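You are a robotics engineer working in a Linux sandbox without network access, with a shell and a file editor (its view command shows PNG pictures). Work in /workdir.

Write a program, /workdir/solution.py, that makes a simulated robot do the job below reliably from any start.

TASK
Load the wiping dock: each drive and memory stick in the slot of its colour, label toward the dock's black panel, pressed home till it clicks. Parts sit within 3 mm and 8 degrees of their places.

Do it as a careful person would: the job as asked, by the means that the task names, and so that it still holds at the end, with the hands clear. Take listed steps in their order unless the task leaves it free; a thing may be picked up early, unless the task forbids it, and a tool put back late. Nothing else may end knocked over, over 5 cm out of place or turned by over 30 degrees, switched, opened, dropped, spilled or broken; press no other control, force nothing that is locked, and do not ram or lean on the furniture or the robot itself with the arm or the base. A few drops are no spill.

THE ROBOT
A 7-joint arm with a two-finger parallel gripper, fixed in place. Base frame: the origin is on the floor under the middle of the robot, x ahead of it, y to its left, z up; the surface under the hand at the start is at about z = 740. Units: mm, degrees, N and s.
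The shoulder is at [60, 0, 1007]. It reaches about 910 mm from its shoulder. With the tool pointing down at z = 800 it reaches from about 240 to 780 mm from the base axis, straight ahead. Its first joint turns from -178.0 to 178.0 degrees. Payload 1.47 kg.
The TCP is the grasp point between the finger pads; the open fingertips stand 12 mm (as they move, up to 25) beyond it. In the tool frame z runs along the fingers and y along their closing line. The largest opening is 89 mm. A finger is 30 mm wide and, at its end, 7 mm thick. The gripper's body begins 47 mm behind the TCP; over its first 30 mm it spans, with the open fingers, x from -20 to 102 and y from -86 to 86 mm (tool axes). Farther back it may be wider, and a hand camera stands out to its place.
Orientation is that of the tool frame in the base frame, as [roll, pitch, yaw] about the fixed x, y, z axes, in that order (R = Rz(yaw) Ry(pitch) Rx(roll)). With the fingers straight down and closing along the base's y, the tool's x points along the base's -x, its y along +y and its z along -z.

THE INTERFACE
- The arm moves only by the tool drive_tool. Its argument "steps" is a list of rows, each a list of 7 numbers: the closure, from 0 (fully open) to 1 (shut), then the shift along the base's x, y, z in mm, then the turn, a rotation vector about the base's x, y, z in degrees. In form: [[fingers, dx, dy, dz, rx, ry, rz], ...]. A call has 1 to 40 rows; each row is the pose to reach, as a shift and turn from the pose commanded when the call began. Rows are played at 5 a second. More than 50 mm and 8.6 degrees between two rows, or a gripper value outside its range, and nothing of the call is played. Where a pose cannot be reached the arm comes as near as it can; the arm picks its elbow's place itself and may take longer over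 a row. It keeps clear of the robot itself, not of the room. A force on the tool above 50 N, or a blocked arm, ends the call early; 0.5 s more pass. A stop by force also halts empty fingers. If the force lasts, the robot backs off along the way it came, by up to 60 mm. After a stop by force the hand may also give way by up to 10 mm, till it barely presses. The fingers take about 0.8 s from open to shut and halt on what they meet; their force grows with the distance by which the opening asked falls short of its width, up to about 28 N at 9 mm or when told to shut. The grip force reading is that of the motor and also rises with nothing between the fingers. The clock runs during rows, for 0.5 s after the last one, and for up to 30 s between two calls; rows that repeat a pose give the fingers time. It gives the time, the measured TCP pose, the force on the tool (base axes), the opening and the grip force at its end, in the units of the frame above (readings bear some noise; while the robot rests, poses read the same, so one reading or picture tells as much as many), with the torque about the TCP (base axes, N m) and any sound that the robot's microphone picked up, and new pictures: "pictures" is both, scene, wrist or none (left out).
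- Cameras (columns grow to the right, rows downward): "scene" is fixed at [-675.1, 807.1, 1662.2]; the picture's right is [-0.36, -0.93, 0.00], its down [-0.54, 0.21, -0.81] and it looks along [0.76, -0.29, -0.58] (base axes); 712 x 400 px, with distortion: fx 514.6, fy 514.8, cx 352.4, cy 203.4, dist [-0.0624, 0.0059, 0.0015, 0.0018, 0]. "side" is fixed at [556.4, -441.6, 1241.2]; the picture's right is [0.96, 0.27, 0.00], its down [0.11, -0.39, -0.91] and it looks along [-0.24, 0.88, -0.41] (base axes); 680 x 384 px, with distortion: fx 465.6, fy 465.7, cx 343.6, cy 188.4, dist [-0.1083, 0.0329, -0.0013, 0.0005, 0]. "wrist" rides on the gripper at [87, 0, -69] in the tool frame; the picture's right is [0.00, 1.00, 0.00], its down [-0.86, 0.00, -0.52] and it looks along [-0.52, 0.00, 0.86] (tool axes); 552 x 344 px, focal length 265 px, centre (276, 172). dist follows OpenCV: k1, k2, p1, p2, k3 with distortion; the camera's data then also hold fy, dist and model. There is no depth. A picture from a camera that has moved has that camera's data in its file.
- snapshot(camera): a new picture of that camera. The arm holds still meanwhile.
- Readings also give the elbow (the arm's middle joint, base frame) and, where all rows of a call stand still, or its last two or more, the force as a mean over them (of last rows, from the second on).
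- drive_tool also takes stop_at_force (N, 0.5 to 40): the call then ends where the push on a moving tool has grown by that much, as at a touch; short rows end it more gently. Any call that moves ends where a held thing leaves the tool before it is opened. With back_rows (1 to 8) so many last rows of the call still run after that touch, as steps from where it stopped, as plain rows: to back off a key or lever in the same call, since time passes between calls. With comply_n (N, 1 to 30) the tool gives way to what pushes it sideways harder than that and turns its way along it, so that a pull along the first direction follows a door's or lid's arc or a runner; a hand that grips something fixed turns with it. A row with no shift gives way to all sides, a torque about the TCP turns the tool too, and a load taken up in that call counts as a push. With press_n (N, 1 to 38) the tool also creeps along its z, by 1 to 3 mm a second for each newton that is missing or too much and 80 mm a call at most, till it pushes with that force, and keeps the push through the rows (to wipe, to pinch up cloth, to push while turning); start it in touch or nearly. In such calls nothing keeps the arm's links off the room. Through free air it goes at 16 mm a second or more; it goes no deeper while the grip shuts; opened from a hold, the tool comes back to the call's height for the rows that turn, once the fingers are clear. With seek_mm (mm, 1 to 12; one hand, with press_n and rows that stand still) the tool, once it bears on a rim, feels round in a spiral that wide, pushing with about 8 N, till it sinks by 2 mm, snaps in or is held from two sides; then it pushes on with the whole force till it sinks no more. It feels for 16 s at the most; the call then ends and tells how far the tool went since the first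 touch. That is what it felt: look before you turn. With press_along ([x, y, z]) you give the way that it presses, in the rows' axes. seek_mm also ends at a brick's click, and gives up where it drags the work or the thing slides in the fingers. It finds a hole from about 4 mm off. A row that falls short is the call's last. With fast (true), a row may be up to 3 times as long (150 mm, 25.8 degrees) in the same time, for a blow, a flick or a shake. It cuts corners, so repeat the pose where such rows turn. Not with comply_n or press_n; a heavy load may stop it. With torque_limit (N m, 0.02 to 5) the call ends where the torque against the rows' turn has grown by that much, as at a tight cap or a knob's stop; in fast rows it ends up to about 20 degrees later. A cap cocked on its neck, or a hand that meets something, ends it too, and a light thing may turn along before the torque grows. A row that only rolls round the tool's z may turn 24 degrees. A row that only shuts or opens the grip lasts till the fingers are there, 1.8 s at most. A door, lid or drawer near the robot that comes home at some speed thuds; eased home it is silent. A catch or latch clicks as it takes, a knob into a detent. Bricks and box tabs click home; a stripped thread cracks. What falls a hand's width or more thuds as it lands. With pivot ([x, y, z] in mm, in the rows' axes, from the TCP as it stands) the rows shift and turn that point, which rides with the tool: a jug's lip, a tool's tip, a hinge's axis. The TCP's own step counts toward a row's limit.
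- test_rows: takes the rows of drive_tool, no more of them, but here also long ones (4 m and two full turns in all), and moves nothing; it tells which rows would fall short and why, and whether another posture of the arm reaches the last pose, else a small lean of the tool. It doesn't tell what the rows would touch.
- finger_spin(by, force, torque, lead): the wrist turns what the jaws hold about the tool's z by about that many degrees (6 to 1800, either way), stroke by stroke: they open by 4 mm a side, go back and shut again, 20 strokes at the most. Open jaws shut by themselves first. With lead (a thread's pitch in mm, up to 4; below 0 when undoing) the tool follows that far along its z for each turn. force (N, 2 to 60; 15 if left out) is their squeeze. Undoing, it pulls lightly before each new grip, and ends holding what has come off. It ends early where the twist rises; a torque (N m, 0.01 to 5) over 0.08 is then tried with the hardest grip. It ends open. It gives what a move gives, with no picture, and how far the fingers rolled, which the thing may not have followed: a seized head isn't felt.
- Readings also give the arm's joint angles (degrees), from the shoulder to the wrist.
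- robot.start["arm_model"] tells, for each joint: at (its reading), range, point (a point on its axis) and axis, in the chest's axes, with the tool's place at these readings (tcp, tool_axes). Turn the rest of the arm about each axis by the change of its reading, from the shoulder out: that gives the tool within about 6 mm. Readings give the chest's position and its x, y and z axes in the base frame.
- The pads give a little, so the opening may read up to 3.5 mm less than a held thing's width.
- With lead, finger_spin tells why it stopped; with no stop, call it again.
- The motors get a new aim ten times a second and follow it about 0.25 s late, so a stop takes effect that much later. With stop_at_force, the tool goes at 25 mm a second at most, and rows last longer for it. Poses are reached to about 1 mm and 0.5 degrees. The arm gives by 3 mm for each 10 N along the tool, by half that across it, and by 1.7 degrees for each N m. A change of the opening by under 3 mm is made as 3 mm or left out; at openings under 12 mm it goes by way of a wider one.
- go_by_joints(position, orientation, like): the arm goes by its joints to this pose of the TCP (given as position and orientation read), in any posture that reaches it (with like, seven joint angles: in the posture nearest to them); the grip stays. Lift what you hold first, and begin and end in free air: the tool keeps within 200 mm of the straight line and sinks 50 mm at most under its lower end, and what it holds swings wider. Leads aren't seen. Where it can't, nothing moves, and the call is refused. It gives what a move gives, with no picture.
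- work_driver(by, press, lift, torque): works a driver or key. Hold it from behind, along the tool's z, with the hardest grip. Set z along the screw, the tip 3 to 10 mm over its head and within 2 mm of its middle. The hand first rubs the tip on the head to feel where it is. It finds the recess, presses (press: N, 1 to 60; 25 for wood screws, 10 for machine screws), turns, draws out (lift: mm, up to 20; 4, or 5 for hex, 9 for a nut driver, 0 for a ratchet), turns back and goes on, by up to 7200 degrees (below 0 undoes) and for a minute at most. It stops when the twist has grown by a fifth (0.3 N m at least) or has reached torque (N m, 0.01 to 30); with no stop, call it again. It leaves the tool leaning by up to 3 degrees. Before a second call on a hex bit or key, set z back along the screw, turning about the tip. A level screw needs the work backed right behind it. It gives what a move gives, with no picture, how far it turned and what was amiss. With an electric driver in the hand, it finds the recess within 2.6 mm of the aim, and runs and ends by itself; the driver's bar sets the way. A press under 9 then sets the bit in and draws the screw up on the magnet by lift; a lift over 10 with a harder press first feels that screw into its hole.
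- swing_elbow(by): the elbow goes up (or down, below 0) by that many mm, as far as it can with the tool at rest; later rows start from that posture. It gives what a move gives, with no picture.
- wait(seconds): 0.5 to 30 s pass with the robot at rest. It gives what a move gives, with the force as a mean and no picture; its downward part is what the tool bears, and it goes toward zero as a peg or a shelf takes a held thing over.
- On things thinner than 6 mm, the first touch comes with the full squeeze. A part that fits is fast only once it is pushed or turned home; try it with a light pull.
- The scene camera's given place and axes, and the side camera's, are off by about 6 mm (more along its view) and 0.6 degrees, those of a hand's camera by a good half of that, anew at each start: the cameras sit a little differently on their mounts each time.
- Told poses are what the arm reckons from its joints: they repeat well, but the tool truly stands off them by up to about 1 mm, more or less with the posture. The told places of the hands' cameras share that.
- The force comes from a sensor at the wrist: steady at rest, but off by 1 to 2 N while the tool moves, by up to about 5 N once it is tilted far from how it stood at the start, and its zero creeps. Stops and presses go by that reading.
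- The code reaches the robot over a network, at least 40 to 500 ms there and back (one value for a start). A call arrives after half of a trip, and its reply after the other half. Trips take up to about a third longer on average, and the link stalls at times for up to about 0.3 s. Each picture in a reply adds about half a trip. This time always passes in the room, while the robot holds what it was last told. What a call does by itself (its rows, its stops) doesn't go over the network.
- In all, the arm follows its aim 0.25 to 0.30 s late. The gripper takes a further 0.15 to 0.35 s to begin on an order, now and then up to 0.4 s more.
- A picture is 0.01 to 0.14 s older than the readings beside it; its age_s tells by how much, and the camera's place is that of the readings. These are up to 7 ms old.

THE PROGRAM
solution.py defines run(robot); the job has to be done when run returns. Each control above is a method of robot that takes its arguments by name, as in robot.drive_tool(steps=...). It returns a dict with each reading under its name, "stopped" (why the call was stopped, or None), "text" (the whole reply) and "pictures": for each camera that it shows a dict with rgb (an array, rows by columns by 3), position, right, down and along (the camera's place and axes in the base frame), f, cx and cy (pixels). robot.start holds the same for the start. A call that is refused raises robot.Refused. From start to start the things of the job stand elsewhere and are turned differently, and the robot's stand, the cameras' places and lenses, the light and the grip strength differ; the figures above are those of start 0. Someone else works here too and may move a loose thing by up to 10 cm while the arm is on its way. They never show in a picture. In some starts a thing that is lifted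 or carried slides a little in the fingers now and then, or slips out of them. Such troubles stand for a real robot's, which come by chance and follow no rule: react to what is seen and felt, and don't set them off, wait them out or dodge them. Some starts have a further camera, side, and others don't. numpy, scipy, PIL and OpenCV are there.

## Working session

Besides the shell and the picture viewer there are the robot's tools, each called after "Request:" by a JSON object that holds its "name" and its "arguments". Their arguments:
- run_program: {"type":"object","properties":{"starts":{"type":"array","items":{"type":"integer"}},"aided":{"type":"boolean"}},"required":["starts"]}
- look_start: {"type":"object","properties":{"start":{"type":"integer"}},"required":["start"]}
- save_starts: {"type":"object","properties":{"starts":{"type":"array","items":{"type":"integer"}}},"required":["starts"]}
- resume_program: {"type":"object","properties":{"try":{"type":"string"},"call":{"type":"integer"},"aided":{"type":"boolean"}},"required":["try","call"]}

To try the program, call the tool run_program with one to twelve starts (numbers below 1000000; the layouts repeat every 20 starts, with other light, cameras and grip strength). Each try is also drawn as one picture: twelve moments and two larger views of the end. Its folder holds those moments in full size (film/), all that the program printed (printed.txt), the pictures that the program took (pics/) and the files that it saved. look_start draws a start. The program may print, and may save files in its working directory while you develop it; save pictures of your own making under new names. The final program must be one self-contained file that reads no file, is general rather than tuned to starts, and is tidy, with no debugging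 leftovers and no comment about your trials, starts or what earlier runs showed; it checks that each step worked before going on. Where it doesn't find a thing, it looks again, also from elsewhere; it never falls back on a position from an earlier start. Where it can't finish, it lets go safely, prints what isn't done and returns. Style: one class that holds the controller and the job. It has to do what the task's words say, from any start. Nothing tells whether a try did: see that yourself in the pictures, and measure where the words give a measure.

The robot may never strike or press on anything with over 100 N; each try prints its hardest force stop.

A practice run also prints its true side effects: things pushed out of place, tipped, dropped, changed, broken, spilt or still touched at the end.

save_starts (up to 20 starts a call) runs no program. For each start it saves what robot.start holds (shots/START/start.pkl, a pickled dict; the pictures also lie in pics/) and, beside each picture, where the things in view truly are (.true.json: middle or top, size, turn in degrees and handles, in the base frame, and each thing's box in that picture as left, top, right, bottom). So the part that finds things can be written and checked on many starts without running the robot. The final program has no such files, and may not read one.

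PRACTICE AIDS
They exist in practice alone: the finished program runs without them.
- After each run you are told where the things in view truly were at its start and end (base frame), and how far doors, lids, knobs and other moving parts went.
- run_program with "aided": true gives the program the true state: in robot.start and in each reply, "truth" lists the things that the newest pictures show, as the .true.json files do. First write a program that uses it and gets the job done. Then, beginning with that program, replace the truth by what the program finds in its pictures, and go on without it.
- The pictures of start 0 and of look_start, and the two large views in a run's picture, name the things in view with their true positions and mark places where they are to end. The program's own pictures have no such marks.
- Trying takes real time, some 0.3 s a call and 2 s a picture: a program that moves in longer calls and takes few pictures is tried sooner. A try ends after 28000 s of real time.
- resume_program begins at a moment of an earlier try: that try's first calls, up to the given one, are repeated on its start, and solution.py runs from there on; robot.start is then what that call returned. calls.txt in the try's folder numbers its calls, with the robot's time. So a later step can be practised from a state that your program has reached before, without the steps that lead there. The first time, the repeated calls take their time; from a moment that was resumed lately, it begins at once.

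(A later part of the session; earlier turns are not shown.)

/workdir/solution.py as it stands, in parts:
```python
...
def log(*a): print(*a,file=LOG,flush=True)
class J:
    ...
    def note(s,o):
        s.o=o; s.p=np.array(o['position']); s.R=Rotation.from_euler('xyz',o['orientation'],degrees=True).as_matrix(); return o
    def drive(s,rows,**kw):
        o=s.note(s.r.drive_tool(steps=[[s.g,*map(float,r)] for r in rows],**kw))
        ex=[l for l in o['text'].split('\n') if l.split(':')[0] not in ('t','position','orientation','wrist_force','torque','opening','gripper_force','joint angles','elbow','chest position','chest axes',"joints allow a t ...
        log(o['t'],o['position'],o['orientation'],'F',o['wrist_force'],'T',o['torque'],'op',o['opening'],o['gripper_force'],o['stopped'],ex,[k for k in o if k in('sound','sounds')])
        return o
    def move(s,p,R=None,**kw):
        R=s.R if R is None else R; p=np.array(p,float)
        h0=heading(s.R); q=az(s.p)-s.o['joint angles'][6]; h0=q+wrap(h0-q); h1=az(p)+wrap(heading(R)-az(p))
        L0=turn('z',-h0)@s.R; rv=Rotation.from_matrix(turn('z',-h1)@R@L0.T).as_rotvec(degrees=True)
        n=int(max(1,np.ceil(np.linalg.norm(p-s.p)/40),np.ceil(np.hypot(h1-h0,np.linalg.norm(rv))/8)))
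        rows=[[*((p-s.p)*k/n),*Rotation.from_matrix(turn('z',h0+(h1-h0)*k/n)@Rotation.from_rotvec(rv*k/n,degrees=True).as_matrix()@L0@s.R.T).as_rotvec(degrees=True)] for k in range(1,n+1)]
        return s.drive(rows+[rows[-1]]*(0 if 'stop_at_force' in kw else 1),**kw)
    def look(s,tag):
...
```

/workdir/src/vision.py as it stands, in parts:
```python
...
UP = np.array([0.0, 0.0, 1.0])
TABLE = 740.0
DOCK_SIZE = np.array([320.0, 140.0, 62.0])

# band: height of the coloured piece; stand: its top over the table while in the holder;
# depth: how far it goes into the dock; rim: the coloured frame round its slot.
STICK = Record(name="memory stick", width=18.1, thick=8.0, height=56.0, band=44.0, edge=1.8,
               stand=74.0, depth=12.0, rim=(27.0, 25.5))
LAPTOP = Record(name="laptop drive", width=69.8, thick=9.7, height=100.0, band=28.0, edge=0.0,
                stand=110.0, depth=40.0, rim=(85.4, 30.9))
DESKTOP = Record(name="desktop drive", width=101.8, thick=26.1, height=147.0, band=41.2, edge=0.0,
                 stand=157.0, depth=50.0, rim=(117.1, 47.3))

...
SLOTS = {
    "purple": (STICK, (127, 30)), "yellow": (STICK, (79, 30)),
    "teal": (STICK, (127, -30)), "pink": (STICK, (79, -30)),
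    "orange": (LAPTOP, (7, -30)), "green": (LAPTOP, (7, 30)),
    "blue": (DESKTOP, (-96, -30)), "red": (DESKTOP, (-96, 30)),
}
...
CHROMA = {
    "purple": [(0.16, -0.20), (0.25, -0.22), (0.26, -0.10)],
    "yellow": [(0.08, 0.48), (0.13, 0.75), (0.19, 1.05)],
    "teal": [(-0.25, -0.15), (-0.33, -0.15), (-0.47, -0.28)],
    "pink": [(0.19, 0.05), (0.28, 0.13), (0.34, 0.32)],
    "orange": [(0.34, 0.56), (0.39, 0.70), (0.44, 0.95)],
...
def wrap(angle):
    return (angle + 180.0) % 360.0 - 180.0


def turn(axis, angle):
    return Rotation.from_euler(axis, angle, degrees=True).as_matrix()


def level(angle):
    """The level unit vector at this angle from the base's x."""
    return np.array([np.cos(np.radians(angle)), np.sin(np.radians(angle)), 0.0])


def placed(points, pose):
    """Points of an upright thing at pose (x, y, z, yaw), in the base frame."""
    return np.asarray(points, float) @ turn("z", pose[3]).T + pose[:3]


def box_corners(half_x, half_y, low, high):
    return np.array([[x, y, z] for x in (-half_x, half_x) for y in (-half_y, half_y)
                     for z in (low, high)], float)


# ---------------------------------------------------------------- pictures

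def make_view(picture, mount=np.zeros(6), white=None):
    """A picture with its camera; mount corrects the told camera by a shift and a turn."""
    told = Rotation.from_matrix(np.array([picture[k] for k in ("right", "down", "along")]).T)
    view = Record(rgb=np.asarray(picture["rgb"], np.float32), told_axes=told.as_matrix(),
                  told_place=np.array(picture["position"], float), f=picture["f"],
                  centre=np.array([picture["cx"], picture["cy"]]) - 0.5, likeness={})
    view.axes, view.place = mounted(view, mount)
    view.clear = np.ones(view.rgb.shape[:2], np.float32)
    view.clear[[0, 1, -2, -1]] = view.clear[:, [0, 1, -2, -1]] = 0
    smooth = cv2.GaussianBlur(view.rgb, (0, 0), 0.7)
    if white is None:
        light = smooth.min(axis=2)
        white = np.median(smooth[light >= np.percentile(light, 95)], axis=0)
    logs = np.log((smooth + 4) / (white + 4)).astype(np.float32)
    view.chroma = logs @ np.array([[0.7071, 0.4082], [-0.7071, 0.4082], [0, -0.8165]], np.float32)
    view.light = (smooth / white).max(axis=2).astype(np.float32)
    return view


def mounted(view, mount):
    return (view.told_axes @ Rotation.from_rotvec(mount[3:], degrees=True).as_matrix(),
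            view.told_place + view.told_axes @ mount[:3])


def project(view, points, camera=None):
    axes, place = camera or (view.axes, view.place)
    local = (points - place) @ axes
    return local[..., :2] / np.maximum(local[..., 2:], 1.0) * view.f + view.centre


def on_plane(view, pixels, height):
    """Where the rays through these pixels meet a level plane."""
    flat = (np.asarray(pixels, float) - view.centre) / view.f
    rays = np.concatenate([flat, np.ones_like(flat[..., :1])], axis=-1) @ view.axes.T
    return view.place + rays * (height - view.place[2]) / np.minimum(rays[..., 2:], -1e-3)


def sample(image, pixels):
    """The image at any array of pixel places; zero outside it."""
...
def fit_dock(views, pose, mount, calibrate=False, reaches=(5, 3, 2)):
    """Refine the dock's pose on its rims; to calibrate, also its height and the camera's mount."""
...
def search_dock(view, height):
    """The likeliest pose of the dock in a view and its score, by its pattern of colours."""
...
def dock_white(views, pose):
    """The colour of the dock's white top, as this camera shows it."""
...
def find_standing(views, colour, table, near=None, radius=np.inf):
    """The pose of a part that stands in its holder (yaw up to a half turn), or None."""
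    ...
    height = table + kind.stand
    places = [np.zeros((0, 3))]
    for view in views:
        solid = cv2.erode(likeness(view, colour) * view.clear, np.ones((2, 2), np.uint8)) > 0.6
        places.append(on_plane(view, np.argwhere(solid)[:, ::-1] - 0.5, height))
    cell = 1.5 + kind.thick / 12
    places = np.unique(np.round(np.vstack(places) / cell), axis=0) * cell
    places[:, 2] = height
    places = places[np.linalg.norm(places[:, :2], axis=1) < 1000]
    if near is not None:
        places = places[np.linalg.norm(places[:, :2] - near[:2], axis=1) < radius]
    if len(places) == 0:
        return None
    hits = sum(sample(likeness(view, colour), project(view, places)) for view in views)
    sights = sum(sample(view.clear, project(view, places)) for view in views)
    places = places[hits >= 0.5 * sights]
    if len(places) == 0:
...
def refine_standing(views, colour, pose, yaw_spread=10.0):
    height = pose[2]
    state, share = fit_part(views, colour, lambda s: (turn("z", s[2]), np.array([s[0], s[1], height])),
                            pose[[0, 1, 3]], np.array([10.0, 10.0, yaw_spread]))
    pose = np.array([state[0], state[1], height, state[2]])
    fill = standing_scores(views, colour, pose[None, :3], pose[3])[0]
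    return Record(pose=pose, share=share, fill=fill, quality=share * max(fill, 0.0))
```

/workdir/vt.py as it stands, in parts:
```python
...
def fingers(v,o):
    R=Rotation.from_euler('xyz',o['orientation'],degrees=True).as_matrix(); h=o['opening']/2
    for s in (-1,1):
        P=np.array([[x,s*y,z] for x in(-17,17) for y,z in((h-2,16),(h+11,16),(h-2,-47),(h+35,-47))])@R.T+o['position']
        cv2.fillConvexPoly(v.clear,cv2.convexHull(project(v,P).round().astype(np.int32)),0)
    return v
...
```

```bash
cd /workdir && python - <<'EOF'
import re
s=open('src/vision.py').read()
s=s.replace('''DOCK_SIZE = np.array([320.0, 140.0, 62.0])
''','''DOCK_SIZE = np.array([320.0, 140.0, 62.0])

DOWNWARD = np.diag([1.0, -1.0, -1.0])
CAMERA_PLACE = np.array([87.0, 0.0, -69.0])
CAMERA_AXES = Rotation.from_euler("zy", [90, -31.15], degrees=True).as_matrix()
''')
s=s.replace('''stand=74.0, depth=12.0, rim=(27.0, 25.5))''','''stand=74.0, depth=12.0, rim=(27.0, 25.5), label=(10.0, 33.0), sink=4.0)''')
s=s.replace('''stand=110.0, depth=40.0, rim=(85.4, 30.9))''','''stand=110.0, depth=40.0, rim=(85.4, 30.9), label=(35.0, 70.0), sink=14.0)''')
s=s.replace('''stand=157.0, depth=50.0, rim=(117.1, 47.3))''','''stand=157.0, depth=40.0, rim=(117.1, 47.3), label=(50.0, 95.0), sink=15.0)''')
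s=s.replace('''def make_view(picture, mount=np.zeros(6), white=None):
    """A picture with its camera; mount corrects the told camera by a shift and a turn."""''','''def make_view(picture, opening, mount=np.zeros(6), white=None):
    """A wrist picture with its camera; mount corrects the told camera by a shift and a turn."""''')
s=s.replace('''                  centre=np.array([picture["cx"], picture["cy"]]) - 0.5, likeness={})
    view.axes, view.place = mounted(view, mount)
    view.clear = np.ones(view.rgb.shape[:2], np.float32)
    view.clear[[0, 1, -2, -1]] = view.clear[:, [0, 1, -2, -1]] = 0
''','''                  centre=np.array([picture["cx"], picture["cy"]]) - 0.5, likeness={},
                  source=(picture, opening))
    view.axes, view.place = mounted(view, mount)
    view.tool_axes = view.told_axes @ CAMERA_AXES.T
    view.tool_place = view.told_place - view.tool_axes @ CAMERA_PLACE
    view.clear = np.ones(view.rgb.shape[:2], np.float32)
    view.clear[[0, 1, -2, -1]] = view.clear[:, [0, 1, -2, -1]] = 0
    for side in (-1, 1):
        finger = np.array([[x, side * (opening / 2 + y), z] for x in (-16, 16)
                           for y, z in ((0, 26), (10, 26), (0, -47), (38, -47))])
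        hide(view, finger @ view.tool_axes.T + view.tool_place)
''')
s=s.replace('''def on_plane(view''','''def hide(view, points):
    """Leave out of a view what lies behind the body with these corners."""
    if ((points - view.place) @ view.axes[:, 2]).min() > 10:
        pixels = np.clip(project(view, points), -3000, 3000).round().astype(np.int32)
        cv2.fillConvexPoly(view.clear, cv2.convexHull(pixels), 0)


def on_plane(view''')
s=s.replace('''places = places[np.linalg.norm(places[:, :2], axis=1) < 1000]''','''places = places[np.linalg.norm(places[:, :2], axis=1) < 900]''')
s+='''

def label_evidence(views, colour, pose):
    """Above 0 where the label of a part at this pose is toward its -y, below 0 where it is opposite."""
    kind = SLOTS[colour][0]
    whiteness = []
    for side in (-1, 1):
        face = placed([[x * kind.width, side * kind.thick / 2, -z] for x in np.linspace(-0.25, 0.25, 9)
                       for z in np.linspace(*kind.label, 9)], pose)
        normal = side * level(pose[3] + 90)
        view = max(views, key=lambda view: (view.place - face.mean(axis=0)) @ normal)
        pixels = project(view, face)
        pixels = pixels[sample(view.clear, pixels) > 0.99]
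        if len(pixels) < 20:
            return 0.0
        if kind is STICK:
            whiteness.append(np.median(np.linalg.norm(sample(view.chroma, pixels) - CHROMA[colour][1], axis=1)))
        else:
            whiteness.append(np.percentile(sample(view.light, pixels), 60))
    return np.log(whiteness[0] / whiteness[1])


def held_frame(view, grip):
    """Axes (x toward the camera's side) and origin of the part in the fingers.

    A grip is the TCP's place in that frame and the tool's tilt against the part.
    """
    axes = view.tool_axes @ turn("y", -grip[3]) @ DOWNWARD
    return axes, view.tool_place - axes @ grip[:3]
'''
open('src/vision.py','w').write(s)
EOF
cat > src/core.py <<'EOF'


# ---------------------------------------------------------------- the arm

LONGEST_STRETCH = 634.0
STIFFNESS = 1.6
TRAVEL_HEIGHT = 325.0
SURVEYS = ((520, (90, 50, 10)), (570, (-10, 30, 70, 110)), (380, (130, 90, 50, 10, -30)))


class Trouble(Exception):
    """A step did not work."""


def tool_axes(heading, tilt):
    """The tool pointing down, its camera toward heading and its fingertips leaning that way by tilt."""
    return turn("z", heading) @ DOWNWARD @ turn("y", tilt)


def shifted(pose, shift):
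    return pose + [*shift, 0, 0]


def hand_pose(top, heading, grip):
    """The hand's pose (x, y, z, heading, tilt) that has a part upright, with its top there, in this grip."""
    return np.array([*(top[:3] + turn("z", heading) @ grip[:3]), heading, grip[3]])


class DockLoader:
    """Drives the arm and loads the dock.  A hand's pose is x, y, z, heading and tilt."""

    def __init__(self, robot):
        self.robot = robot
        self.shoulder = np.array(robot.start["chest position"]) + [60, 0, 0]
        self.table = TABLE
        self.mount, self.white = np.zeros(6), None
        self.dock = None
        self.overview, self.close_views = [], []
        self.held = None
        self.loaded = []
        self.closure = 0.0
        self.clicked = False
        self.pose = np.array([0, 0, 0, self.bearing(robot.start["position"]) - robot.start["joint angles"][6], 0])
        self.note(robot.start)

    # ------------------------------------------------------------ controller

    def note(self, reply):
        self.axes = Rotation.from_euler("xyz", reply["orientation"], degrees=True).as_matrix()
        heading = np.degrees(np.arctan2(self.axes[0, 1], -self.axes[1, 1]))
        tilt = np.degrees(np.arctan2(self.axes[2, 0], -self.axes[2, 2]))
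        self.pose = np.array([*reply["position"], self.pose[3] + wrap(heading - self.pose[3]), tilt])
        self.force, self.torque = np.array(reply["wrist_force"]), np.array(reply["torque"])
        self.opening = reply["opening"]
        self.clicked |= any(line.startswith("heard") and ("snap" in line or "click" in line)
                            for line in reply["text"].splitlines())

    def drive(self, rows, **options):
        """Play rows of shift and turn; tell whether they ran to their end."""
        reply = self.robot.drive_tool(steps=[[self.closure, *map(float, row)] for row in rows], **options)
        self.note(reply)
        if self.held and self.opening < self.held.kind.thick - 5:
            self.held = None
            raise Trouble("it slipped out of the fingers")
        return not reply["stopped"]

    def bearing(self, place):
        return np.degrees(np.arctan2(place[1] - self.shoulder[1], place[0] - self.shoulder[0]))

    def move(self, *poses, careful=False):
        """Go through these poses, easing in and out; a careful move stops at a light touch."""
        corners = np.array([self.pose, *poses], float)
        for pose in corners[1:]:
            pose[3] = self.bearing(pose) + wrap(pose[3] - self.bearing(pose))
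        steps = np.diff(corners, axis=0)
        lengths = np.maximum(np.linalg.norm(steps[:, :3], axis=1) / (6 if careful else 45),
                             np.linalg.norm(steps[:, 3:], axis=1) / 8) + 1e-6
        marks = np.concatenate([[0], np.cumsum(lengths)])
        shares = np.linspace(0, 1, int(np.ceil(marks[-1] * (1 if careful else 1.5))) + 1)[1:]
        if not careful:
            shares = shares ** 2 * (3 - 2 * shares)
        path = np.array([np.interp(shares * marks[-1], marks, column) for column in corners.T]).T
        place, axes = self.pose[:3], self.axes
        for first in range(0, len(path), 20):
            piece = path[first:first + 20]
            rows = [[*(pose[:3] - place), *Rotation.from_matrix(tool_axes(*pose[3:]) @ axes.T).as_rotvec(degrees=True)]
                    for pose in piece]
            options = {"stop_at_force": 10} if careful else {}
            if not self.drive(rows, **options):
                raise Trouble("the hand was stopped on its way")
            place, axes = piece[-1, :3], tool_axes(*piece[-1, 3:])
            self.pose[3] = piece[-1, 3] + wrap(self.pose[3] - piece[-1, 3])

    def settle(self, pose):
        """Go to a pose as exactly as the arm can."""
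        self.move(pose)
        for _ in range(3):
            self.drive([[0] * 6])
            if np.linalg.norm(self.pose[:2] - pose[:2]) < 0.35 and abs(self.pose[2] - pose[2]) < 1:
                return
            self.move(pose)
        if np.linalg.norm(self.pose[:3] - pose[:3]) > 3:
            raise Trouble("the arm does not reach there")

    def stretch(self, pose):
        """How far the arm has to stretch out for a pose."""
        along = tool_axes(*pose[3:])[:, 2]
        wrist = pose[:3] - 247 * along - self.shoulder
        return np.hypot(wrist @ along, np.linalg.norm(np.cross(wrist, along)) - 76)

    def within_reach(self, pose, line=None):
        """The pose, drawn in along a level line (else straight toward the robot) as far as needed."""
        inward = -level(self.bearing(pose))
        if line is not None:
            inward = level(line) * np.sign(level(line) @ inward)
        options = [shifted(pose, inward * distance) for distance in range(0, 400, 2)]
        return next((option for option in options if self.stretch(option) <= LONGEST_STRETCH), pose)

    def way_up(self, pose, line=None):
        """Poses from just above this one up to the travel height."""
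        heights = np.linspace(pose[2], max(pose[2], self.table + TRAVEL_HEIGHT), 7)[1:]
        return [self.within_reach(shifted(pose, UP * (height - pose[2])), line) for height in heights]

    def set_opening(self, opening):
        self.closure = float(np.clip(1 - opening / 89, 0, 1))
        self.drive([[0] * 6] * 3)

    def look(self):
        picture = self.robot.snapshot(camera="wrist")["pictures"]["wrist"]
        return make_view(picture, self.opening, self.mount, self.white)

    def look_from(self, pose):
        self.move(self.within_reach(np.array(pose, float)))
        self.drive([[0] * 6])
        return self.look()

    def push(self, force, floor):
        """Go down, giving way sideways, till it clicks, bears this force or is as low as floor."""
        for _ in range(40):
            load = self.force - self.rest
            if self.clicked or load[2] >= force or self.pose[2] <= floor:
                return
            step = np.clip((force - load[2]) / STIFFNESS, 1, 3)
            self.drive([[*(0.3 * load[:2]), -step, 0, 0, 0]])

    def ease_off(self):
        """Take the load off the hand."""
        for _ in range(4):
            load = self.force - self.rest
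            if load[2] < 3 and np.linalg.norm(load[:2]) < 2:
                return
            self.drive([[*(0.15 * load[:2]), max(load[2] - 2, 0) / STIFFNESS * 0.8, 0, 0, 0]])

    # ------------------------------------------------------------ finding things

    def survey(self, round_):
        """Look over the table from high up."""
        radius, bearings = SURVEYS[round_ % len(SURVEYS)]
        self.overview = [self.look_from([*(self.shoulder + radius * level(bearing))[:2], self.table + 393, bearing, 31])
                         for bearing in bearings]
        self.close_views = []

    def find_dock(self):
        """Find the dock and, on its rims, calibrate the hand's camera."""
        for round_ in range(2 * len(SURVEYS)):
            self.survey(round_)
            height = self.table + DOCK_SIZE[2]
            (pose, score), view = max(((search_dock(view, height), view) for view in self.overview),
                                      key=lambda item: item[0][1])
            if score > 0.4 and self.calibrate(pose, view):
                return
        raise Trouble("the dock was not found")

    def calibrate(self, pose, first_view):
        self.white = dock_white([first_view], pose)
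        bearing = self.bearing(pose)
        near = pose[:3] - 30 * level(bearing)
        views = [self.look_from([*(near + 150 * side * level(bearing + 90) + 265 * UP), bearing, 25])
                 for side in (-1, 1)]
        rough = fit_dock(views, pose, self.mount, reaches=(10, 6, 3))
        if rough.support < 40:
            return False
        views += [self.look_from([*(near + 190 * UP), bearing + swing, 0]) for swing in (110, 35, -35, -110)]
        self.move(self.way_up(self.pose)[-1])
        fit = fit_dock(views, rough.pose, self.mount, calibrate=True, reaches=(8, 5, 3, 2))
        if fit.support < 700:
            return False
        self.dock, self.mount, self.white = fit.pose, fit.mount, dock_white(views, fit.pose)
        self.table = self.dock[2] - DOCK_SIZE[2]
        return True

    def seat(self, colour):
        """The pose of a part that is home in its slot."""
        kind, slot = SLOTS[colour]
        return np.array([*placed([*slot, kind.height - kind.depth], self.dock), self.dock[3]])

    def hide_loaded(self, view):
        for colour in self.loaded:
            kind = SLOTS[colour][0]
            hide(view, placed(box_corners(kind.width / 2 + 1, kind.thick / 2 + 1, kind.depth - kind.height, 1),
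                              self.seat(colour)))

    def without_dock(self, views):
        views = [make_view(*view.source, self.mount, self.white) for view in views]
        for view in views:
            hide(view, placed(box_corners(*DOCK_SIZE[:2] / 2, -1, 0), self.dock))
            self.hide_loaded(view)
        return views

    def facing_away(self, pose):
        """The heading along a part that has the camera on the side away from the robot."""
        return pose[3] + (180 if abs(wrap(pose[3] - self.bearing(pose))) > 90 else 0)

    def guesses(self, colour):
        """Places worth a closer look; sticks are small, so the laptop drives beside them lead the way."""
        guides = [c for c in SLOTS if SLOTS[c][0] is LAPTOP and SLOTS[colour][0] is STICK]
        for round_ in range(len(SURVEYS) + 1):
            if round_:
                self.survey(round_ - 1)
            for views, colours in ((self.close_views, [colour]), (self.overview, guides + [colour])):
                for guide in colours:
                    found = find_standing(self.without_dock(views), guide, self.table)
                    if found and found.quality > 0.15:
                        yield found.pose

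    def locate(self, colour):
        """The pose of a part in its holder, looked at from both sides to tell where its label is."""
        for guess in self.guesses(colour):
            for _ in range(3):
                heading = self.facing_away(guess)
                sides = [guess[:3] - 50 * level(heading) + side * 100 * level(heading + 90) for side in (-1, 1)]
                sides.sort(key=lambda place: np.linalg.norm(place - self.pose[:3]))
                self.close_views = [self.look_from([*place[:2], self.table + 305, heading, 20]) for place in sides]
                views = self.without_dock(self.close_views)
                found = find_standing(views, colour, self.table, guess, 220)
                if not found or found.quality < 0.3:
                    break
                evidence = label_evidence(views, colour, found.pose)
                if np.linalg.norm((found.pose - guess)[:2]) < 25 and abs(evidence) > 0.3:
                    return found.pose + [0, 0, 0, 180 * (evidence < 0)]
                guess = found.pose
        raise Trouble("it was not found")

    def follow_dock(self, view):
        """Bring the dock's pose up to date from a view; tell whether it is seen where it was."""
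        self.hide_loaded(view)
        if self.held:
            kind = self.held.kind
            axes, origin = held_frame(view, self.held.grip)
            hide(view, box_corners(kind.width / 2 + 4, kind.thick / 2 + 1, -kind.height - 4, 0) @ axes.T + origin)
        fit = fit_dock([view], self.dock, self.mount)
        if fit.support < 40:
            return False
        self.dock = fit.pose
        return True

    # ------------------------------------------------------------ the job

    def plan_grip(self, colour, pose):
        """A grip, tilted so that the arm reaches both the part and its slot."""
        kind = SLOTS[colour][0]
        heading = self.facing_away(pose)

        def cost(grip):
            pick = hand_pose(pose[:3] + 35 * UP, heading, grip)
            place = hand_pose(self.seat(colour)[:3] + (kind.depth + 10) * UP, self.dock[3] + heading - pose[3], grip)
            return max(self.stretch(pick), self.stretch(place), LONGEST_STRETCH - 12) + 0.1 * abs(grip[3] - 12)

        return min((np.array([0, 0, -kind.sink, tilt]) for tilt in range(0, 37, 2)), key=cost)

    def pick(self, colour):
        kind = SLOTS[colour][0]
        self.set_opening(kind.thick + 26)
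        pose = self.locate(colour)
        grip = self.plan_grip(colour, pose)
        hover = self.within_reach(hand_pose(pose[:3] + (kind.sink + 45) * UP, self.facing_away(pose), grip), pose[3])
        way = self.way_up(hover, pose[3])[::-1]
        self.move(way[0])
        for stop in (way[:2], way[2:] + [hover]):
            self.move(*stop)
            self.drive([[0] * 6])
            found = refine_standing(self.without_dock([self.look()]), colour, pose, 3.0)
            if found.share < 0.5:
                raise Trouble("it is no longer where it was")
            pose = found.pose
        heading = self.facing_away(pose)
        target = hand_pose(pose, heading, grip)
        self.move(self.within_reach(shifted(target, (kind.sink + 32) * UP), heading))
        self.move(shifted(target, 20 * UP), target, careful=True)
        self.settle(target)
        self.set_opening(0)
        if not kind.thick - 4 < self.opening < kind.thick + 3:
            self.set_opening(kind.thick + 26)
            raise Trouble("the fingers missed it")
        self.held = Record(colour=colour, kind=kind, grip=grip, source=pose, flip=heading - pose[3])
        self.look()
        self.move(shifted(self.pose, 35 * UP), careful=True)
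        self.move(*self.way_up(self.pose, heading))

    def over_slot(self, height):
        """The hand's pose that has the held part's foot this high over its slot."""
        top = self.seat(self.held.colour)[:3] + (self.held.kind.depth + height) * UP
        return hand_pose(top, self.dock[3] + self.held.flip, self.held.grip)

    def beside_slot(self):
        """A pose just off the slot, where the camera sees the part against the dock's white top."""
        outward = np.sign(SLOTS[self.held.colour][1][1]) * level(self.dock[3] + 90)
        pose = shifted(self.over_slot(25), 26 * outward)
        return pose if self.stretch(pose) <= LONGEST_STRETCH else shifted(pose, -52 * outward)

    def carry(self):
        way = self.way_up(self.beside_slot(), self.dock[3] + 90)[::-1]
        self.move(way[0])
        self.drive([[0] * 6])
        if not self.follow_dock(self.look()):
            raise Trouble("the dock is no longer where it was")
        self.move(*way[1:], self.beside_slot())

    def enter(self):
        """Get the held part's foot into the mouth of its slot."""
        kind = self.held.kind
        for offset in (0, 3, -3, 6, -6):
            self.move(self.beside_slot())
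            self.drive([[0] * 6])
            view = self.look()
            self.follow_dock(view)
            self.move(shifted(self.over_slot(25), offset * level(self.dock[3])))
            self.settle(shifted(self.over_slot(10), offset * level(self.dock[3])))
            self.rest, self.clicked = self.force, False
            inside = self.over_slot(-4.5 if kind is STICK else -9)[2]
            self.push(11 if kind is STICK else 6, inside)
            if self.clicked or self.pose[2] <= inside:
                return
            self.look()
            self.ease_off()
            self.move(shifted(self.pose, 15 * UP))
        raise Trouble("it does not go into its slot")

    def press_home(self):
        self.push(33, self.over_slot(-self.held.kind.depth - 6)[2])
        self.ease_off()
        return self.clicked

    def let_go(self):
        kind, self.held = self.held.kind, None
        self.set_opening(kind.thick + 14)
        self.move(shifted(self.pose, (kind.sink + 35) * UP), careful=True)
        self.look()
        self.move(*self.way_up(self.pose))

    def put_back(self):
        held = self.held
        target = hand_pose(held.source, held.source[3] + held.flip, held.grip)
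        self.move(*self.way_up(self.pose, self.dock[3] + 90))
        self.move(*self.way_up(shifted(target, 40 * UP), held.source[3])[::-1], shifted(target, 40 * UP))
        self.rest, self.clicked = self.force, False
        self.push(8, target[2] - 5)
        self.ease_off()
        self.let_go()

    def load(self, colour):
        self.pick(colour)
        self.carry()
        self.enter()
        clicked = self.press_home()
        self.let_go()
        self.loaded.append(colour)
        if not clicked:
            raise Trouble("it did not click")

    def order(self):
        """Small parts first; of a pair, the one whose slot is farther away."""
        colours = list(SLOTS)
        drives = sorted(colours[6:], key=lambda colour: -np.linalg.norm(self.seat(colour)[:2] - self.shoulder[:2]))
        return colours[:6] + drives

    def run(self):
        self.move(shifted(self.pose, UP * max(0, self.table + 380 - self.pose[2])))
        self.move([*self.pose[:3], self.bearing(self.pose), 20])
        self.note(self.robot.swing_elbow(by=200))
        self.set_opening(0)
        self.find_dock()
        for colour in self.order():
            for _ in range(2):
                try:
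                    self.load(colour)
                    break
                except Trouble as trouble:
                    print(f"{colour}: {trouble}")
                    if self.held:
                        self.put_back()
                    self.move(*self.way_up(self.pose))
                    if colour in self.loaded:
                        break


def run(robot):
    DockLoader(robot).run()
EOF
cat > src/dev.py <<'EOF'


# ======== development hooks (not in the final file)
import pickle, sys, time
_LOG=open('log.txt','w'); _SH=[]; _ST=dict(truth=None,job=None,t=0)
np.set_printoptions(linewidth=250,suppress=True,precision=2)
def _log(*a): print(*a,file=_LOG,flush=True)
def _stack():
    f=sys._getframe(2); n=[]
    while f:
        if f.f_code.co_name not in('w','drive','look','look_from','<listcomp>','run','<genexpr>','<module>','load') and f.f_globals is globals(): n.append(f.f_code.co_name)
        f=f.f_back
    return '/'.join(n[::-1])
class _Proxy:
    def __init__(s,r): s.r=r; s.start=r.start; s.Refused=r.Refused; s.n=0
    def __getattr__(s,name):
        def w(**kw):
            o=getattr(s.r,name)(**kw); s.n+=1; j=_ST['job']
            if name=='snapshot':
                _SH.append(dict(tag=_stack(),n=s.n,pic=o['pictures'].get('wrist'),truth=o.get('truth'),opening=j.opening,mount=j.mount,white=j.white,dock=j.dock,held=j.held and dict(colour=j.held.colour,grip=j.held.grip.copy(),flip=j.held.flip),colour=_ST.get('colour'),loaded=list(j.loaded),pose=j.pose.copy()))
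                x=''
                if j.held and o.get('truth'):
                    x=[(t['centre'],t['yaw'],t['tilt'],t['foot_top_z']) for t in o['truth'] if t['name']==j.held.kind.name and np.hypot(*(np.array(t['centre'][:2])-j.pose[:2]))<22]
                _log(s.n,'SNAP',len(_SH)-1,_stack(),x)
            elif 'position' in o:
                ex=[l for l in o['text'].split('\n') if l.split(':')[0] not in ('t','position','orientation','wrist_force','torque','opening','gripper_force','joint angles','elbow','chest position','chest axes',"joints allow a turn about the tool's z of",'mean force')]
                _log(s.n,o['t'],_stack(),len(kw.get('steps',[])),o['position'],o['orientation'],'F',o['wrist_force'],'T',o['torque'],'op',o['opening'],o['gripper_force'],o['stopped'] or '',ex or ''); _ST['t']=o['t']
            return o
        return w
def _short(r):
    if isinstance(r,Record): return {k:(np.round(v,2) if isinstance(v,(float,np.ndarray)) else v) for k,v in vars(r).items()}
    return r
def _trace(name):
    f=globals()[name]
    def w(*a,**k):
        t=time.time(); r=f(*a,**k); _log('   >',name,[x for x in a if isinstance(x,str)],_short(r),'%.1fs'%(time.time()-t)); return r
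    globals()[name]=w
for _n in ('search_dock','fit_dock','find_standing','label_evidence','fit_held','find_lying'):
    if _n in globals(): _trace(_n)
_load=DockLoader.load
def _load2(s,c,*a):
    _ST['colour']=c; _log('=====',c)
    try: return _load(s,c,*a)
    except Trouble as e: _log('TROUBLE',c,e); raise
DockLoader.load=_load2
_Trouble_init=Trouble.__init__
def run(robot):
    j=_ST['job']=DockLoader(_Proxy(robot))
    if 'DEV_SETUP' in globals(): DEV_SETUP(j)
    try: j.run()
    finally:
        pickle.dump(_SH,open('shots.pkl','wb')); print('t',_ST['t'],'calls',j.robot.n)
EOF
cat > mk.sh <<'EOF'
#!/bin/sh
cd /workdir
if [ "$1" = final ]; then cat src/vision.py src/core.py > solution.py; else cat src/vision.py src/core.py src/dev.py $1 > solution.py; fi
python -m py_compile solution.py
EOF
chmod +x mk.sh; ./mk.sh; python -c "
import sys; sys.path.insert(0,'src')
from vision import *
print(CAMERA_AXES.round(4))"
```

```text
[[ 0.     -0.8558 -0.5173]
 [ 1.      0.      0.    ]
 [ 0.     -0.5173  0.8558]]
```

Request:
{"name": "run_program", "arguments": {"starts": [0,1], "aided": true}}

```text
start 0: the program ran to its end; ended at 1413 s after 1230 calls; force stops 0; side effects: none; picture: runs/006_start0/film.png
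truly, at the start (base frame, mm): wiping dock middle [336.0, 468.0, 771.0], turned 132.0 degrees; desktop drive middle [99.0, 660.0, 823.0], turned 62.0 degrees; desktop drive middle [161.0, 627.0, 823.0], turned -118.0 degrees; laptop drive middle [546.0, 250.0, 800.0], turned -151.0 degrees; laptop drive middle [575.0, 198.0, 800.0], turned 29.0 degrees; memory stick middle [504.0, 141.0, 786.0], turned -151.0 degrees; memory stick middle [460.0, 219.0, 786.0], turned 29.0 degrees; memory stick middle [526.0, 101.0, 786.0], turned 29.0 degrees; memory stick middle [482.0, 180.0, 786.0], turned -151.0 degrees; drive holder middle [130.0, 643.0, 755.0], turned -28.0 degrees; dock leaflet middle [332.0, 768.0, 873.0], turned -43.0 degrees
truly, at the end (base frame, mm): wiping dock middle [336.0, 468.0, 771.0], turned 132.0 degrees; desktop drive middle [99.0, 660.0, 823.0], turned 62.0 degrees; desktop drive middle [161.0, 627.0, 823.0], turned -118.0 degrees; laptop drive middle [308.0, 454.0, 824.0], turned 131.0 degrees; laptop drive middle [353.0, 494.0, 824.0], turned 132.0 degrees; memory stick middle [261.0, 508.0, 818.0], turned 132.0 degrees; memory stick middle [229.0, 544.0, 818.0], turned 132.0 degrees; memory stick middle [525.0, 103.0, 786.0], turned 31.0 degrees; memory stick middle [274.0, 584.0, 818.0], turned 131.0 degrees; drive holder middle [130.0, 643.0, 755.0], turned -28.0 degrees; dock leaflet middle [332.0, 768.0, 873.0], turned -43.0 degrees
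truly, parts that move: mailer tuck flap turns from 90 (shut) to 0 (open) degrees: -0 at the start, -0 to -0 on the way, -0 at the end; mailer lid turns from 90 (shut) to 0 (open) degrees: -0 at the start, -0 to -0 on the way, -0 at the end; mailer left lid wing turns from 90 (shut) to 0 (open) degrees: 0 at the start, 0 to 0 on the way, 0 at the end
pink: it does not go into its slot
pink: it does not go into its slot
blue: it was not found
blue: it was not found
red: it was not found
red: it was not found
t 1413.4 calls 1230

start 1: the program ran to its end; ended at 1783 s after 1184 calls; force stops 0; side effects: none; picture: runs/006_start1/film.png
truly, at the start (base frame, mm): wiping dock middle [286.0, 507.0, 771.0], turned -48.0 degrees; desktop drive middle [14.0, 721.0, 823.0], turned 57.0 degrees; desktop drive middle [73.0, 682.0, 823.0], turned -123.0 degrees; laptop drive middle [490.0, 295.0, 800.0], turned -113.0 degrees; laptop drive middle [545.0, 271.0, 800.0], turned 67.0 degrees; memory stick middle [524.0, 183.0, 786.0], turned -113.0 degrees; memory stick middle [441.0, 218.0, 786.0], turned 67.0 degrees; memory stick middle [566.0, 165.0, 786.0], turned 67.0 degrees; memory stick middle [483.0, 200.0, 786.0], turned -113.0 degrees; stick holder middle [524.0, 248.0, 755.0], turned -23.0 degrees
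truly, at the end (base frame, mm): wiping dock middle [286.0, 507.0, 771.0], turned -48.0 degrees; desktop drive middle [14.0, 721.0, 823.0], turned 57.0 degrees; desktop drive middle [73.0, 682.0, 823.0], turned -123.0 degrees; laptop drive middle [313.0, 521.0, 824.0], turned -48.0 degrees; laptop drive middle [269.0, 481.0, 824.0], turned -48.0 degrees; memory stick middle [362.0, 468.0, 818.0], turned -48.0 degrees; memory stick middle [441.0, 218.0, 786.0], turned 67.0 degrees; memory stick middle [318.0, 427.0, 818.0], turned -48.0 degrees; memory stick middle [350.0, 392.0, 818.0], turned -48.0 degrees; drive holder middle [44.0, 701.0, 755.0], turned -33.0 degrees; dock leaflet middle [293.0, 789.0, 873.0], turned -46.0 degrees
truly, parts that move: mailer tuck flap turns from 90 (shut) to 0 (open) degrees: -0 at the start, -0 to -0 on the way, -0 at the end; mailer left lid wing turns from 90 (shut) to 0 (open) degrees: 0 at the start, 0 to 0 on the way, 0 at the end; mailer lid turns from 90 (shut) to 0 (open) degrees: -0 at the start, -0 to -0 on the way, -0 at the end; mailer right lid wing turns from 90 (shut) to 0 (open) degrees: 0 at the start, 0 to 0 on the way, 0 at the end
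purple: it was not found
purple: it was not found
yellow: it does not go into its slot
teal: it is no longer where it was
red: it was not found
red: it was not found
blue: it was not found
blue: it was not found
t 1783.3 calls 1184
```

```bash
cd /workdir; grep -E "^   >|=====|TROUBLE" runs/006_start0/log.txt | cut -c1-210 | sed 's/np.float64//g; s/array//g' | awk '!/fit_dock/ || n++<12' | head -70
```

```text
   > search_dock [] (([332.33, 463.44, 802.  , 132.  ]), 0.7840129733085632) 2.0s
   > search_dock [] (([328.66, 467.56, 802.  , 132.  ]), 0.7188349366188049) 1.9s
   > search_dock [] (([499.3 , 366.74, 802.  , -48.  ]), 0.225041463971138) 1.8s
   > fit_dock [] {'pose': ([329.41, 465.71, 802.  , 131.6 ]), 'mount': ([0., 0., 0., 0., 0., 0.]), 'support': 629} 0.4s
   > fit_dock [] {'pose': ([335.02, 469.85, 801.76, 131.6 ]), 'mount': ([ 2.08, -5.21, -0.24,  0.19,  0.07,  0.04]), 'support': 1723} 0.9s
===== purple
   > find_standing ['purple'] None 0.0s
   > find_standing ['orange'] {'pose': ([-332.4 ,  690.19,  849.76,   90.  ]), 'share': (0.0), 'fill': (1.0), 'quality': (0.0)} 0.9s
   > find_standing ['green'] {'pose': ([546.16, 250.74, 849.76,  29.34]), 'share': (0.94), 'fill': (0.71), 'quality': (0.67)} 0.3s
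   > find_standing ['purple'] {'pose': ([460.51, 220.31, 813.76,  29.14]), 'share': (0.6), 'fill': (0.69), 'quality': (0.41)} 0.1s
   > label_evidence ['purple'] 0.35737888475361285 0.0s
   > find_standing ['purple'] {'pose': ([460.68, 219.7 , 813.76,  27.37]), 'share': (0.54), 'fill': (0.54), 'quality': (0.29)} 0.1s
   > find_standing ['purple'] {'pose': ([459.86, 220.  , 813.76,  35.42]), 'share': (0.69), 'fill': (0.46), 'quality': (0.32)} 0.1s
   > find_standing ['purple'] {'pose': ([460.79, 220.13, 813.76,  31.  ]), 'share': (0.54), 'fill': (0.52), 'quality': (0.28)} 0.1s
   > find_standing ['purple'] None 0.0s
   > find_standing ['orange'] {'pose': ([-332.4 ,  699.42,  849.76,   90.  ]), 'share': (0.0), 'fill': (1.02), 'quality': (0.0)} 0.9s
   > find_standing ['green'] {'pose': ([546.29, 250.81, 849.76,  29.22]), 'share': (0.93), 'fill': (0.7), 'quality': (0.65)} 0.2s
   > find_standing ['purple'] {'pose': ([460.16, 220.3 , 813.76,  29.35]), 'share': (0.62), 'fill': (0.67), 'quality': (0.41)} 0.1s
   > label_evidence ['purple'] 0.30889113643924276 0.0s
   > find_standing ['purple'] {'pose': ([460.74, 219.87, 813.76,  32.67]), 'share': (0.55), 'fill': (0.53), 'quality': (0.29)} 0.1s
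   > find_standing ['purple'] {'pose': ([457.17, 223.17, 813.76,  75.  ]), 'share': (0.0), 'fill': (1.0), 'quality': (0.0)} 0.1s
   > find_standing ['purple'] None 0.0s
   > find_standing ['orange'] {'pose': ([575.19, 198.05, 849.76,  29.12]), 'share': (0.98), 'fill': (0.96), 'quality': (0.94)} 1.1s
   > find_standing ['purple'] {'pose': ([460.31, 220.48, 813.76,  31.49]), 'share': (0.56), 'fill': (0.62), 'quality': (0.35)} 0.1s
   > label_evidence ['purple'] 0.2935585112902663 0.0s
   > find_standing ['purple'] {'pose': ([460.36, 219.83, 813.76,  29.14]), 'share': (0.52), 'fill': (0.54), 'quality': (0.28)} 0.1s
   > find_standing ['green'] {'pose': ([546.04, 250.38, 849.76,  29.18]), 'share': (0.95), 'fill': (0.76), 'quality': (0.72)} 0.4s
   > find_standing ['purple'] {'pose': ([460.03, 220.14, 813.76,  29.16]), 'share': (0.56), 'fill': (0.64), 'quality': (0.36)} 0.1s
   > label_evidence ['purple'] 0.26886150674025217 0.0s
   > find_standing ['purple'] {'pose': ([460.56, 219.91, 813.76,  33.28]), 'share': (0.53), 'fill': (0.58), 'quality': (0.31)} 0.1s
   > label_evidence ['purple'] 0.460726716992552 0.0s
   > fit_dock [] {'pose': ([335.04, 469.61, 801.76, 131.62]), 'mount': ([ 2.08, -5.21, -0.24,  0.19,  0.07,  0.04]), 'support': 145} 0.2s
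   > fit_dock [] {'pose': ([335.25, 470.26, 801.76, 131.61]), 'mount': ([ 2.08, -5.21, -0.24,  0.19,  0.07,  0.04]), 'support': 81} 0.2s
===== yellow
   > find_standing ['yellow'] {'pose': ([ 332.68, -160.66,  813.76,  131.35]), 'share': (0.26), 'fill': (0.16), 'quality': (0.04)} 0.2s
   > find_standing ['orange'] {'pose': ([575.19, 198.05, 849.76,  29.12]), 'share': (0.98), 'fill': (0.96), 'quality': (0.94)} 1.5s
   > find_standing ['yellow'] {'pose': ([504.35, 141.36, 813.76,  29.04]), 'share': (0.83), 'fill': (0.93), 'quality': (0.77)} 0.1s
   > label_evidence ['yellow'] -2.14963783918514 0.0s
   > find_standing ['yellow'] {'pose': ([504.64, 141.24, 813.76,  29.19]), 'share': (0.8), 'fill': (0.93), 'quality': (0.74)} 0.1s
   > label_evidence ['yellow'] -1.656474268742133 0.0s
   > fit_dock [] {'pose': ([334.84, 469.71, 801.76, 131.59]), 'mount': ([ 2.08, -5.21, -0.24,  0.19,  0.07,  0.04]), 'support': 224} 0.2s
   > fit_dock [] {'pose': ([335.34, 469.54, 801.76, 131.55]), 'mount': ([ 2.08, -5.21, -0.24,  0.19,  0.07,  0.04]), 'support': 165} 0.2s
===== teal
   > find_standing ['teal'] {'pose': ([482.44, 180.84, 813.76,  28.58]), 'share': (0.58), 'fill': (0.63), 'quality': (0.37)} 0.1s
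   > find_standing ['teal'] {'pose': ([482.57, 181.05, 813.76,  29.95]), 'share': (0.51), 'fill': (0.56), 'quality': (0.28)} 0.0s
   > find_standing ['orange'] {'pose': ([575.19, 198.05, 849.76,  29.12]), 'share': (0.98), 'fill': (0.96), 'quality': (0.94)} 0.8s
   > find_standing ['teal'] {'pose': ([482.14, 180.92, 813.76,  28.68]), 'share': (0.58), 'fill': (0.6), 'quality': (0.35)} 0.1s
   > label_evidence ['teal'] -1.1040916304208221 0.0s
   > find_standing ['teal'] {'pose': ([482.5 , 180.77, 813.76,  29.84]), 'share': (0.52), 'fill': (0.59), 'quality': (0.31)} 0.1s
   > label_evidence ['teal'] -0.8809637024669588 0.0s
   > fit_dock [] {'pose': ([335.12, 469.51, 801.76, 131.64]), 'mount': ([ 2.08, -5.21, -0.24,  0.19,  0.07,  0.04]), 'support': 161} 0.2s
   > fit_dock [] {'pose': ([335.49, 469.69, 801.76, 131.61]), 'mount': ([ 2.08, -5.21, -0.24,  0.19,  0.07,  0.04]), 'support': 117} 0.2s
===== pink
   > find_standing ['pink'] {'pose': ([526.31, 102.14, 813.76,  29.44]), 'share': (0.96), 'fill': (0.92), 'quality': (0.88)} 0.1s
   > find_standing ['pink'] {'pose': ([526.46, 102.02, 813.76,  29.97]), 'share': (0.78), 'fill': (0.91), 'quality': (0.71)} 0.1s
   > label_evidence ['pink'] 0.7798014325710687 0.0s
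   > fit_dock [] {'pose': ([335.19, 469.79, 801.76, 131.68]), 'mount': ([ 2.08, -5.21, -0.24,  0.19,  0.07,  0.04]), 'support': 143} 0.1s
   > fit_dock [] {'pose': ([335.23, 469.88, 801.76, 131.58]), 'mount': ([ 2.08, -5.21, -0.24,  0.19,  0.07,  0.04]), 'support': 96} 0.1s
   > fit_dock [] {'pose': ([335.  , 469.43, 801.76, 131.58]), 'mount': ([ 2.08, -5.21, -0.24,  0.19,  0.07,  0.04]), 'support': 96} 0.2s
   > fit_dock [] {'pose': ([335.15, 469.66, 801.76, 131.57]), 'mount': ([ 2.08, -5.21, -0.24,  0.19,  0.07,  0.04]), 'support': 99} 0.2s
TROUBLE pink it does not go into its slot
===== pink
   > find_standing ['pink'] {'pose': ([526.46, 102.02, 813.76,  29.97]), 'share': (0.78), 'fill': (0.91), 'quality': (0.71)} 0.1s
   > find_standing ['pink'] {'pose': ([525.64, 102.63, 813.76,  25.54]), 'share': (0.76), 'fill': (0.91), 'quality': (0.69)} 0.1s
   > label_evidence ['pink'] 1.1037881704574768 0.0s
TROUBLE pink it does not go into its slot
===== orange
   > find_standing ['orange'] {'pose': ([575.2 , 198.49, 849.76,  29.04]), 'share': (0.8), 'fill': (0.93), 'quality': (0.74)} 0.1s
   > find_standing ['orange'] {'pose': ([575.31, 199.23, 849.76,  28.94]), 'share': (1.0), 'fill': (0.93), 'quality': (0.93)} 0.2s
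   > label_evidence ['orange'] 1.0491346 0.0s
```

```bash
cd /workdir && grep -E "SNAP.*\[\(" runs/006_start[01]/log.txt | cut -c10-150 | head -80
```

```text
start0/log.txt:129 SNAP 36 _load2/pick [([460.0, 220.0, 786.0], 28.0, 0, [758.0, 814.0])]
start0/log.txt:134 SNAP 37 _load2/carry [([209.0, 528.0, 1041.0], 131.0, 0, [1013.0, 1069.0])]
start0/log.txt:138 SNAP 38 _load2/enter [([209.0, 528.0, 855.0], 131.0, 0, [827.0, 884.0])]
start0/log.txt:195 SNAP 46 _load2/pick [([504.0, 141.0, 786.0], -147.0, 0, [758.0, 814.0])]
start0/log.txt:200 SNAP 47 _load2/carry [([241.0, 493.0, 1041.0], 132.0, 1, [1013.0, 1069.0])]
start0/log.txt:204 SNAP 48 _load2/enter [([241.0, 492.0, 856.0], 132.0, 0, [828.0, 884.0])]
start0/log.txt:264 SNAP 58 _load2/pick [([482.0, 180.0, 786.0], -151.0, 0, [758.0, 814.0])]
start0/log.txt:269 SNAP 59 _load2/carry [([257.0, 570.0, 1040.0], 132.0, 0, [1012.0, 1068.0])]
start0/log.txt:273 SNAP 60 _load2/enter [([291.0, 602.0, 854.0], 132.0, 1, [826.0, 882.0])]
start0/log.txt:318 SNAP 66 _load2/pick [([526.0, 102.0, 786.0], 25.0, 0, [758.0, 814.0])]
start0/log.txt:323 SNAP 67 _load2/carry [([326.0, 565.0, 1039.0], 131.0, 1, [1010.0, 1067.0])]
start0/log.txt:327 SNAP 68 _load2/enter [([325.0, 565.0, 852.0], 131.0, 1, [824.0, 880.0])]
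start0/log.txt:345 SNAP 69 _load2/enter [([306.0, 548.0, 823.0], 131.0, 1, [795.0, 851.0])]
start0/log.txt:353 SNAP 70 _load2/enter [([325.0, 566.0, 852.0], 131.0, 1, [824.0, 880.0])]
start0/log.txt:366 SNAP 71 _load2/enter [([304.0, 550.0, 830.0], 131.0, 0, [802.0, 858.0])]
start0/log.txt:372 SNAP 72 _load2/enter [([326.0, 565.0, 853.0], 131.0, 1, [824.0, 881.0])]
start0/log.txt:382 SNAP 73 _load2/enter [([308.0, 546.0, 830.0], 131.0, 1, [802.0, 858.0])]
start0/log.txt:389 SNAP 74 _load2/enter [([325.0, 565.0, 852.0], 131.0, 0, [824.0, 880.0])]
start0/log.txt:404 SNAP 75 _load2/enter [([302.0, 553.0, 830.0], 131.0, 1, [802.0, 858.0])]
start0/log.txt:411 SNAP 76 _load2/enter [([325.0, 565.0, 852.0], 131.0, 1, [824.0, 880.0])]
start0/log.txt:420 SNAP 77 _load2/enter [([310.0, 544.0, 830.0], 131.0, 1, [802.0, 858.0])]
start0/log.txt:473 SNAP 83 _load2/pick [([525.0, 102.0, 786.0], 31.0, 0, [758.0, 814.0])]
start0/log.txt:478 SNAP 84 _load2/carry [([326.0, 566.0, 1037.0], 131.0, 1, [1009.0, 1065.0])]
start0/log.txt:482 SNAP 85 _load2/enter [([325.0, 565.0, 851.0], 131.0, 1, [823.0, 880.0])]
start0/log.txt:496 SNAP 86 _load2/enter [([305.0, 548.0, 823.0], 131.0, 1, [794.0, 851.0])]
start0/log.txt:504 SNAP 87 _load2/enter [([325.0, 566.0, 852.0], 131.0, 1, [824.0, 880.0])]
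start0/log.txt:517 SNAP 88 _load2/enter [([305.0, 549.0, 829.0], 131.0, 1, [800.0, 857.0])]
start0/log.txt:522 SNAP 89 _load2/enter [([325.0, 565.0, 851.0], 131.0, 1, [823.0, 879.0])]
start0/log.txt:534 SNAP 90 _load2/enter [([308.0, 546.0, 830.0], 132.0, 1, [802.0, 858.0])]
start0/log.txt:542 SNAP 91 _load2/enter [([325.0, 566.0, 851.0], 131.0, 1, [823.0, 879.0])]
start0/log.txt:555 SNAP 92 _load2/enter [([302.0, 553.0, 830.0], 131.0, 1, [802.0, 858.0])]
start0/log.txt:562 SNAP 93 _load2/enter [([325.0, 565.0, 852.0], 131.0, 1, [823.0, 880.0])]
start0/log.txt:572 SNAP 94 _load2/enter [([310.0, 544.0, 830.0], 131.0, 1, [802.0, 858.0])]
start0/log.txt:624 SNAP 100 _load2/pick [([575.0, 199.0, 800.0], 28.0, 0, [750.0, 850.0])]
start0/log.txt:629 SNAP 101 _load2/carry [([373.0, 512.0, 1029.0], 131.0, 0, [979.0, 1079.0])]
start0/log.txt:633 SNAP 102 _load2/enter [([373.0, 512.0, 877.0], 132.0, 0, [827.0, 927.0])]
start0/log.txt:687 SNAP 108 _load2/pick [([546.0, 251.0, 800.0], -151.0, 0, [750.0, 850.0])]
start0/log.txt:692 SNAP 109 _load2/carry [([288.0, 438.0, 1029.0], 131.0, 0, [979.0, 1079.0])]
start0/log.txt:696 SNAP 110 _load2/enter [([288.0, 438.0, 877.0], 132.0, 0, [827.0, 928.0])]
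start1/log.txt:319 SNAP 99 _load2/pick [([524.0, 183.0, 786.0], -117.0, 0, [758.0, 814.0])]
start1/log.txt:324 SNAP 100 _load2/carry [([381.0, 486.0, 1038.0], -48.0, 1, [1010.0, 1066.0])]
start1/log.txt:328 SNAP 101 _load2/enter [([380.0, 486.0, 851.0], -47.0, 1, [823.0, 879.0])]
start1/log.txt:345 SNAP 102 _load2/enter [([362.0, 468.0, 822.0], -47.0, 1, [794.0, 851.0])]
start1/log.txt:353 SNAP 103 _load2/enter [([381.0, 487.0, 851.0], -47.0, 1, [823.0, 879.0])]
start1/log.txt:369 SNAP 104 _load2/enter [([362.0, 468.0, 823.0], -47.0, 1, [794.0, 851.0])]
start1/log.txt:377 SNAP 105 _load2/enter [([381.0, 486.0, 851.0], -47.0, 1, [823.0, 879.0])]
start1/log.txt:391 SNAP 106 _load2/enter [([359.0, 472.0, 830.0], -48.0, 1, [802.0, 858.0])]
start1/log.txt:398 SNAP 107 _load2/enter [([380.0, 486.0, 852.0], -47.0, 1, [823.0, 880.0])]
start1/log.txt:408 SNAP 108 _load2/enter [([366.0, 465.0, 830.0], -48.0, 1, [802.0, 858.0])]
start1/log.txt:414 SNAP 109 _load2/enter [([381.0, 486.0, 851.0], -48.0, 1, [823.0, 879.0])]
start1/log.txt:428 SNAP 110 _load2/enter [([358.0, 474.0, 830.0], -48.0, 1, [802.0, 858.0])]
start1/log.txt:476 SNAP 116 _load2/pick [([524.0, 183.0, 786.0], -122.0, 0, [758.0, 814.0])]
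start1/log.txt:481 SNAP 117 _load2/carry [([381.0, 487.0, 1040.0], -47.0, 0, [1012.0, 1068.0])]
start1/log.txt:485 SNAP 118 _load2/enter [([381.0, 487.0, 855.0], -47.0, 0, [827.0, 883.0])]
start1/log.txt:547 SNAP 128 _load2/pick [([482.0, 201.0, 786.0], -114.0, 0, [758.0, 814.0])]
start1/log.txt:552 SNAP 129 _load2/carry [([330.0, 375.0, 1041.0], -48.0, 0, [1013.0, 1070.0])]
start1/log.txt:556 SNAP 130 _load2/enter [([330.0, 375.0, 856.0], -48.0, 0, [828.0, 884.0])]
start1/log.txt:602 SNAP 136 _load2/pick [([565.0, 166.0, 786.0], 64.0, 0, [758.0, 814.0])]
start1/log.txt:608 SNAP 137 _load2/carry [([298.0, 411.0, 1038.0], -48.0, 1, [1010.0, 1066.0])]
start1/log.txt:612 SNAP 138 _load2/enter [([298.0, 412.0, 853.0], -48.0, 1, [825.0, 881.0])]
start1/log.txt:626 SNAP 139 _load2/enter [([317.0, 430.0, 830.0], -48.0, 1, [802.0, 858.0])]
start1/log.txt:631 SNAP 140 _load2/enter [([298.0, 411.0, 852.0], -48.0, 1, [823.0, 880.0])]
start1/log.txt:682 SNAP 146 _load2/pick [([545.0, 272.0, 800.0], 67.0, 0, [750.0, 850.0])]
start1/log.txt:688 SNAP 147 _load2/carry [([249.0, 463.0, 1028.0], -48.0, 0, [978.0, 1079.0])]
start1/log.txt:692 SNAP 148 _load2/enter [([248.0, 465.0, 878.0], -48.0, 0, [827.0, 928.0])]
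start1/log.txt:746 SNAP 154 _load2/pick [([490.0, 295.0, 800.0], -113.0, 0, [750.0, 850.0])]
start1/log.txt:751 SNAP 155 _load2/carry [([333.0, 539.0, 1028.0], -48.0, 1, [977.0, 1078.0])]
start1/log.txt:755 SNAP 156 _load2/enter [([333.0, 539.0, 877.0], -47.0, 1, [827.0, 927.0])]
```

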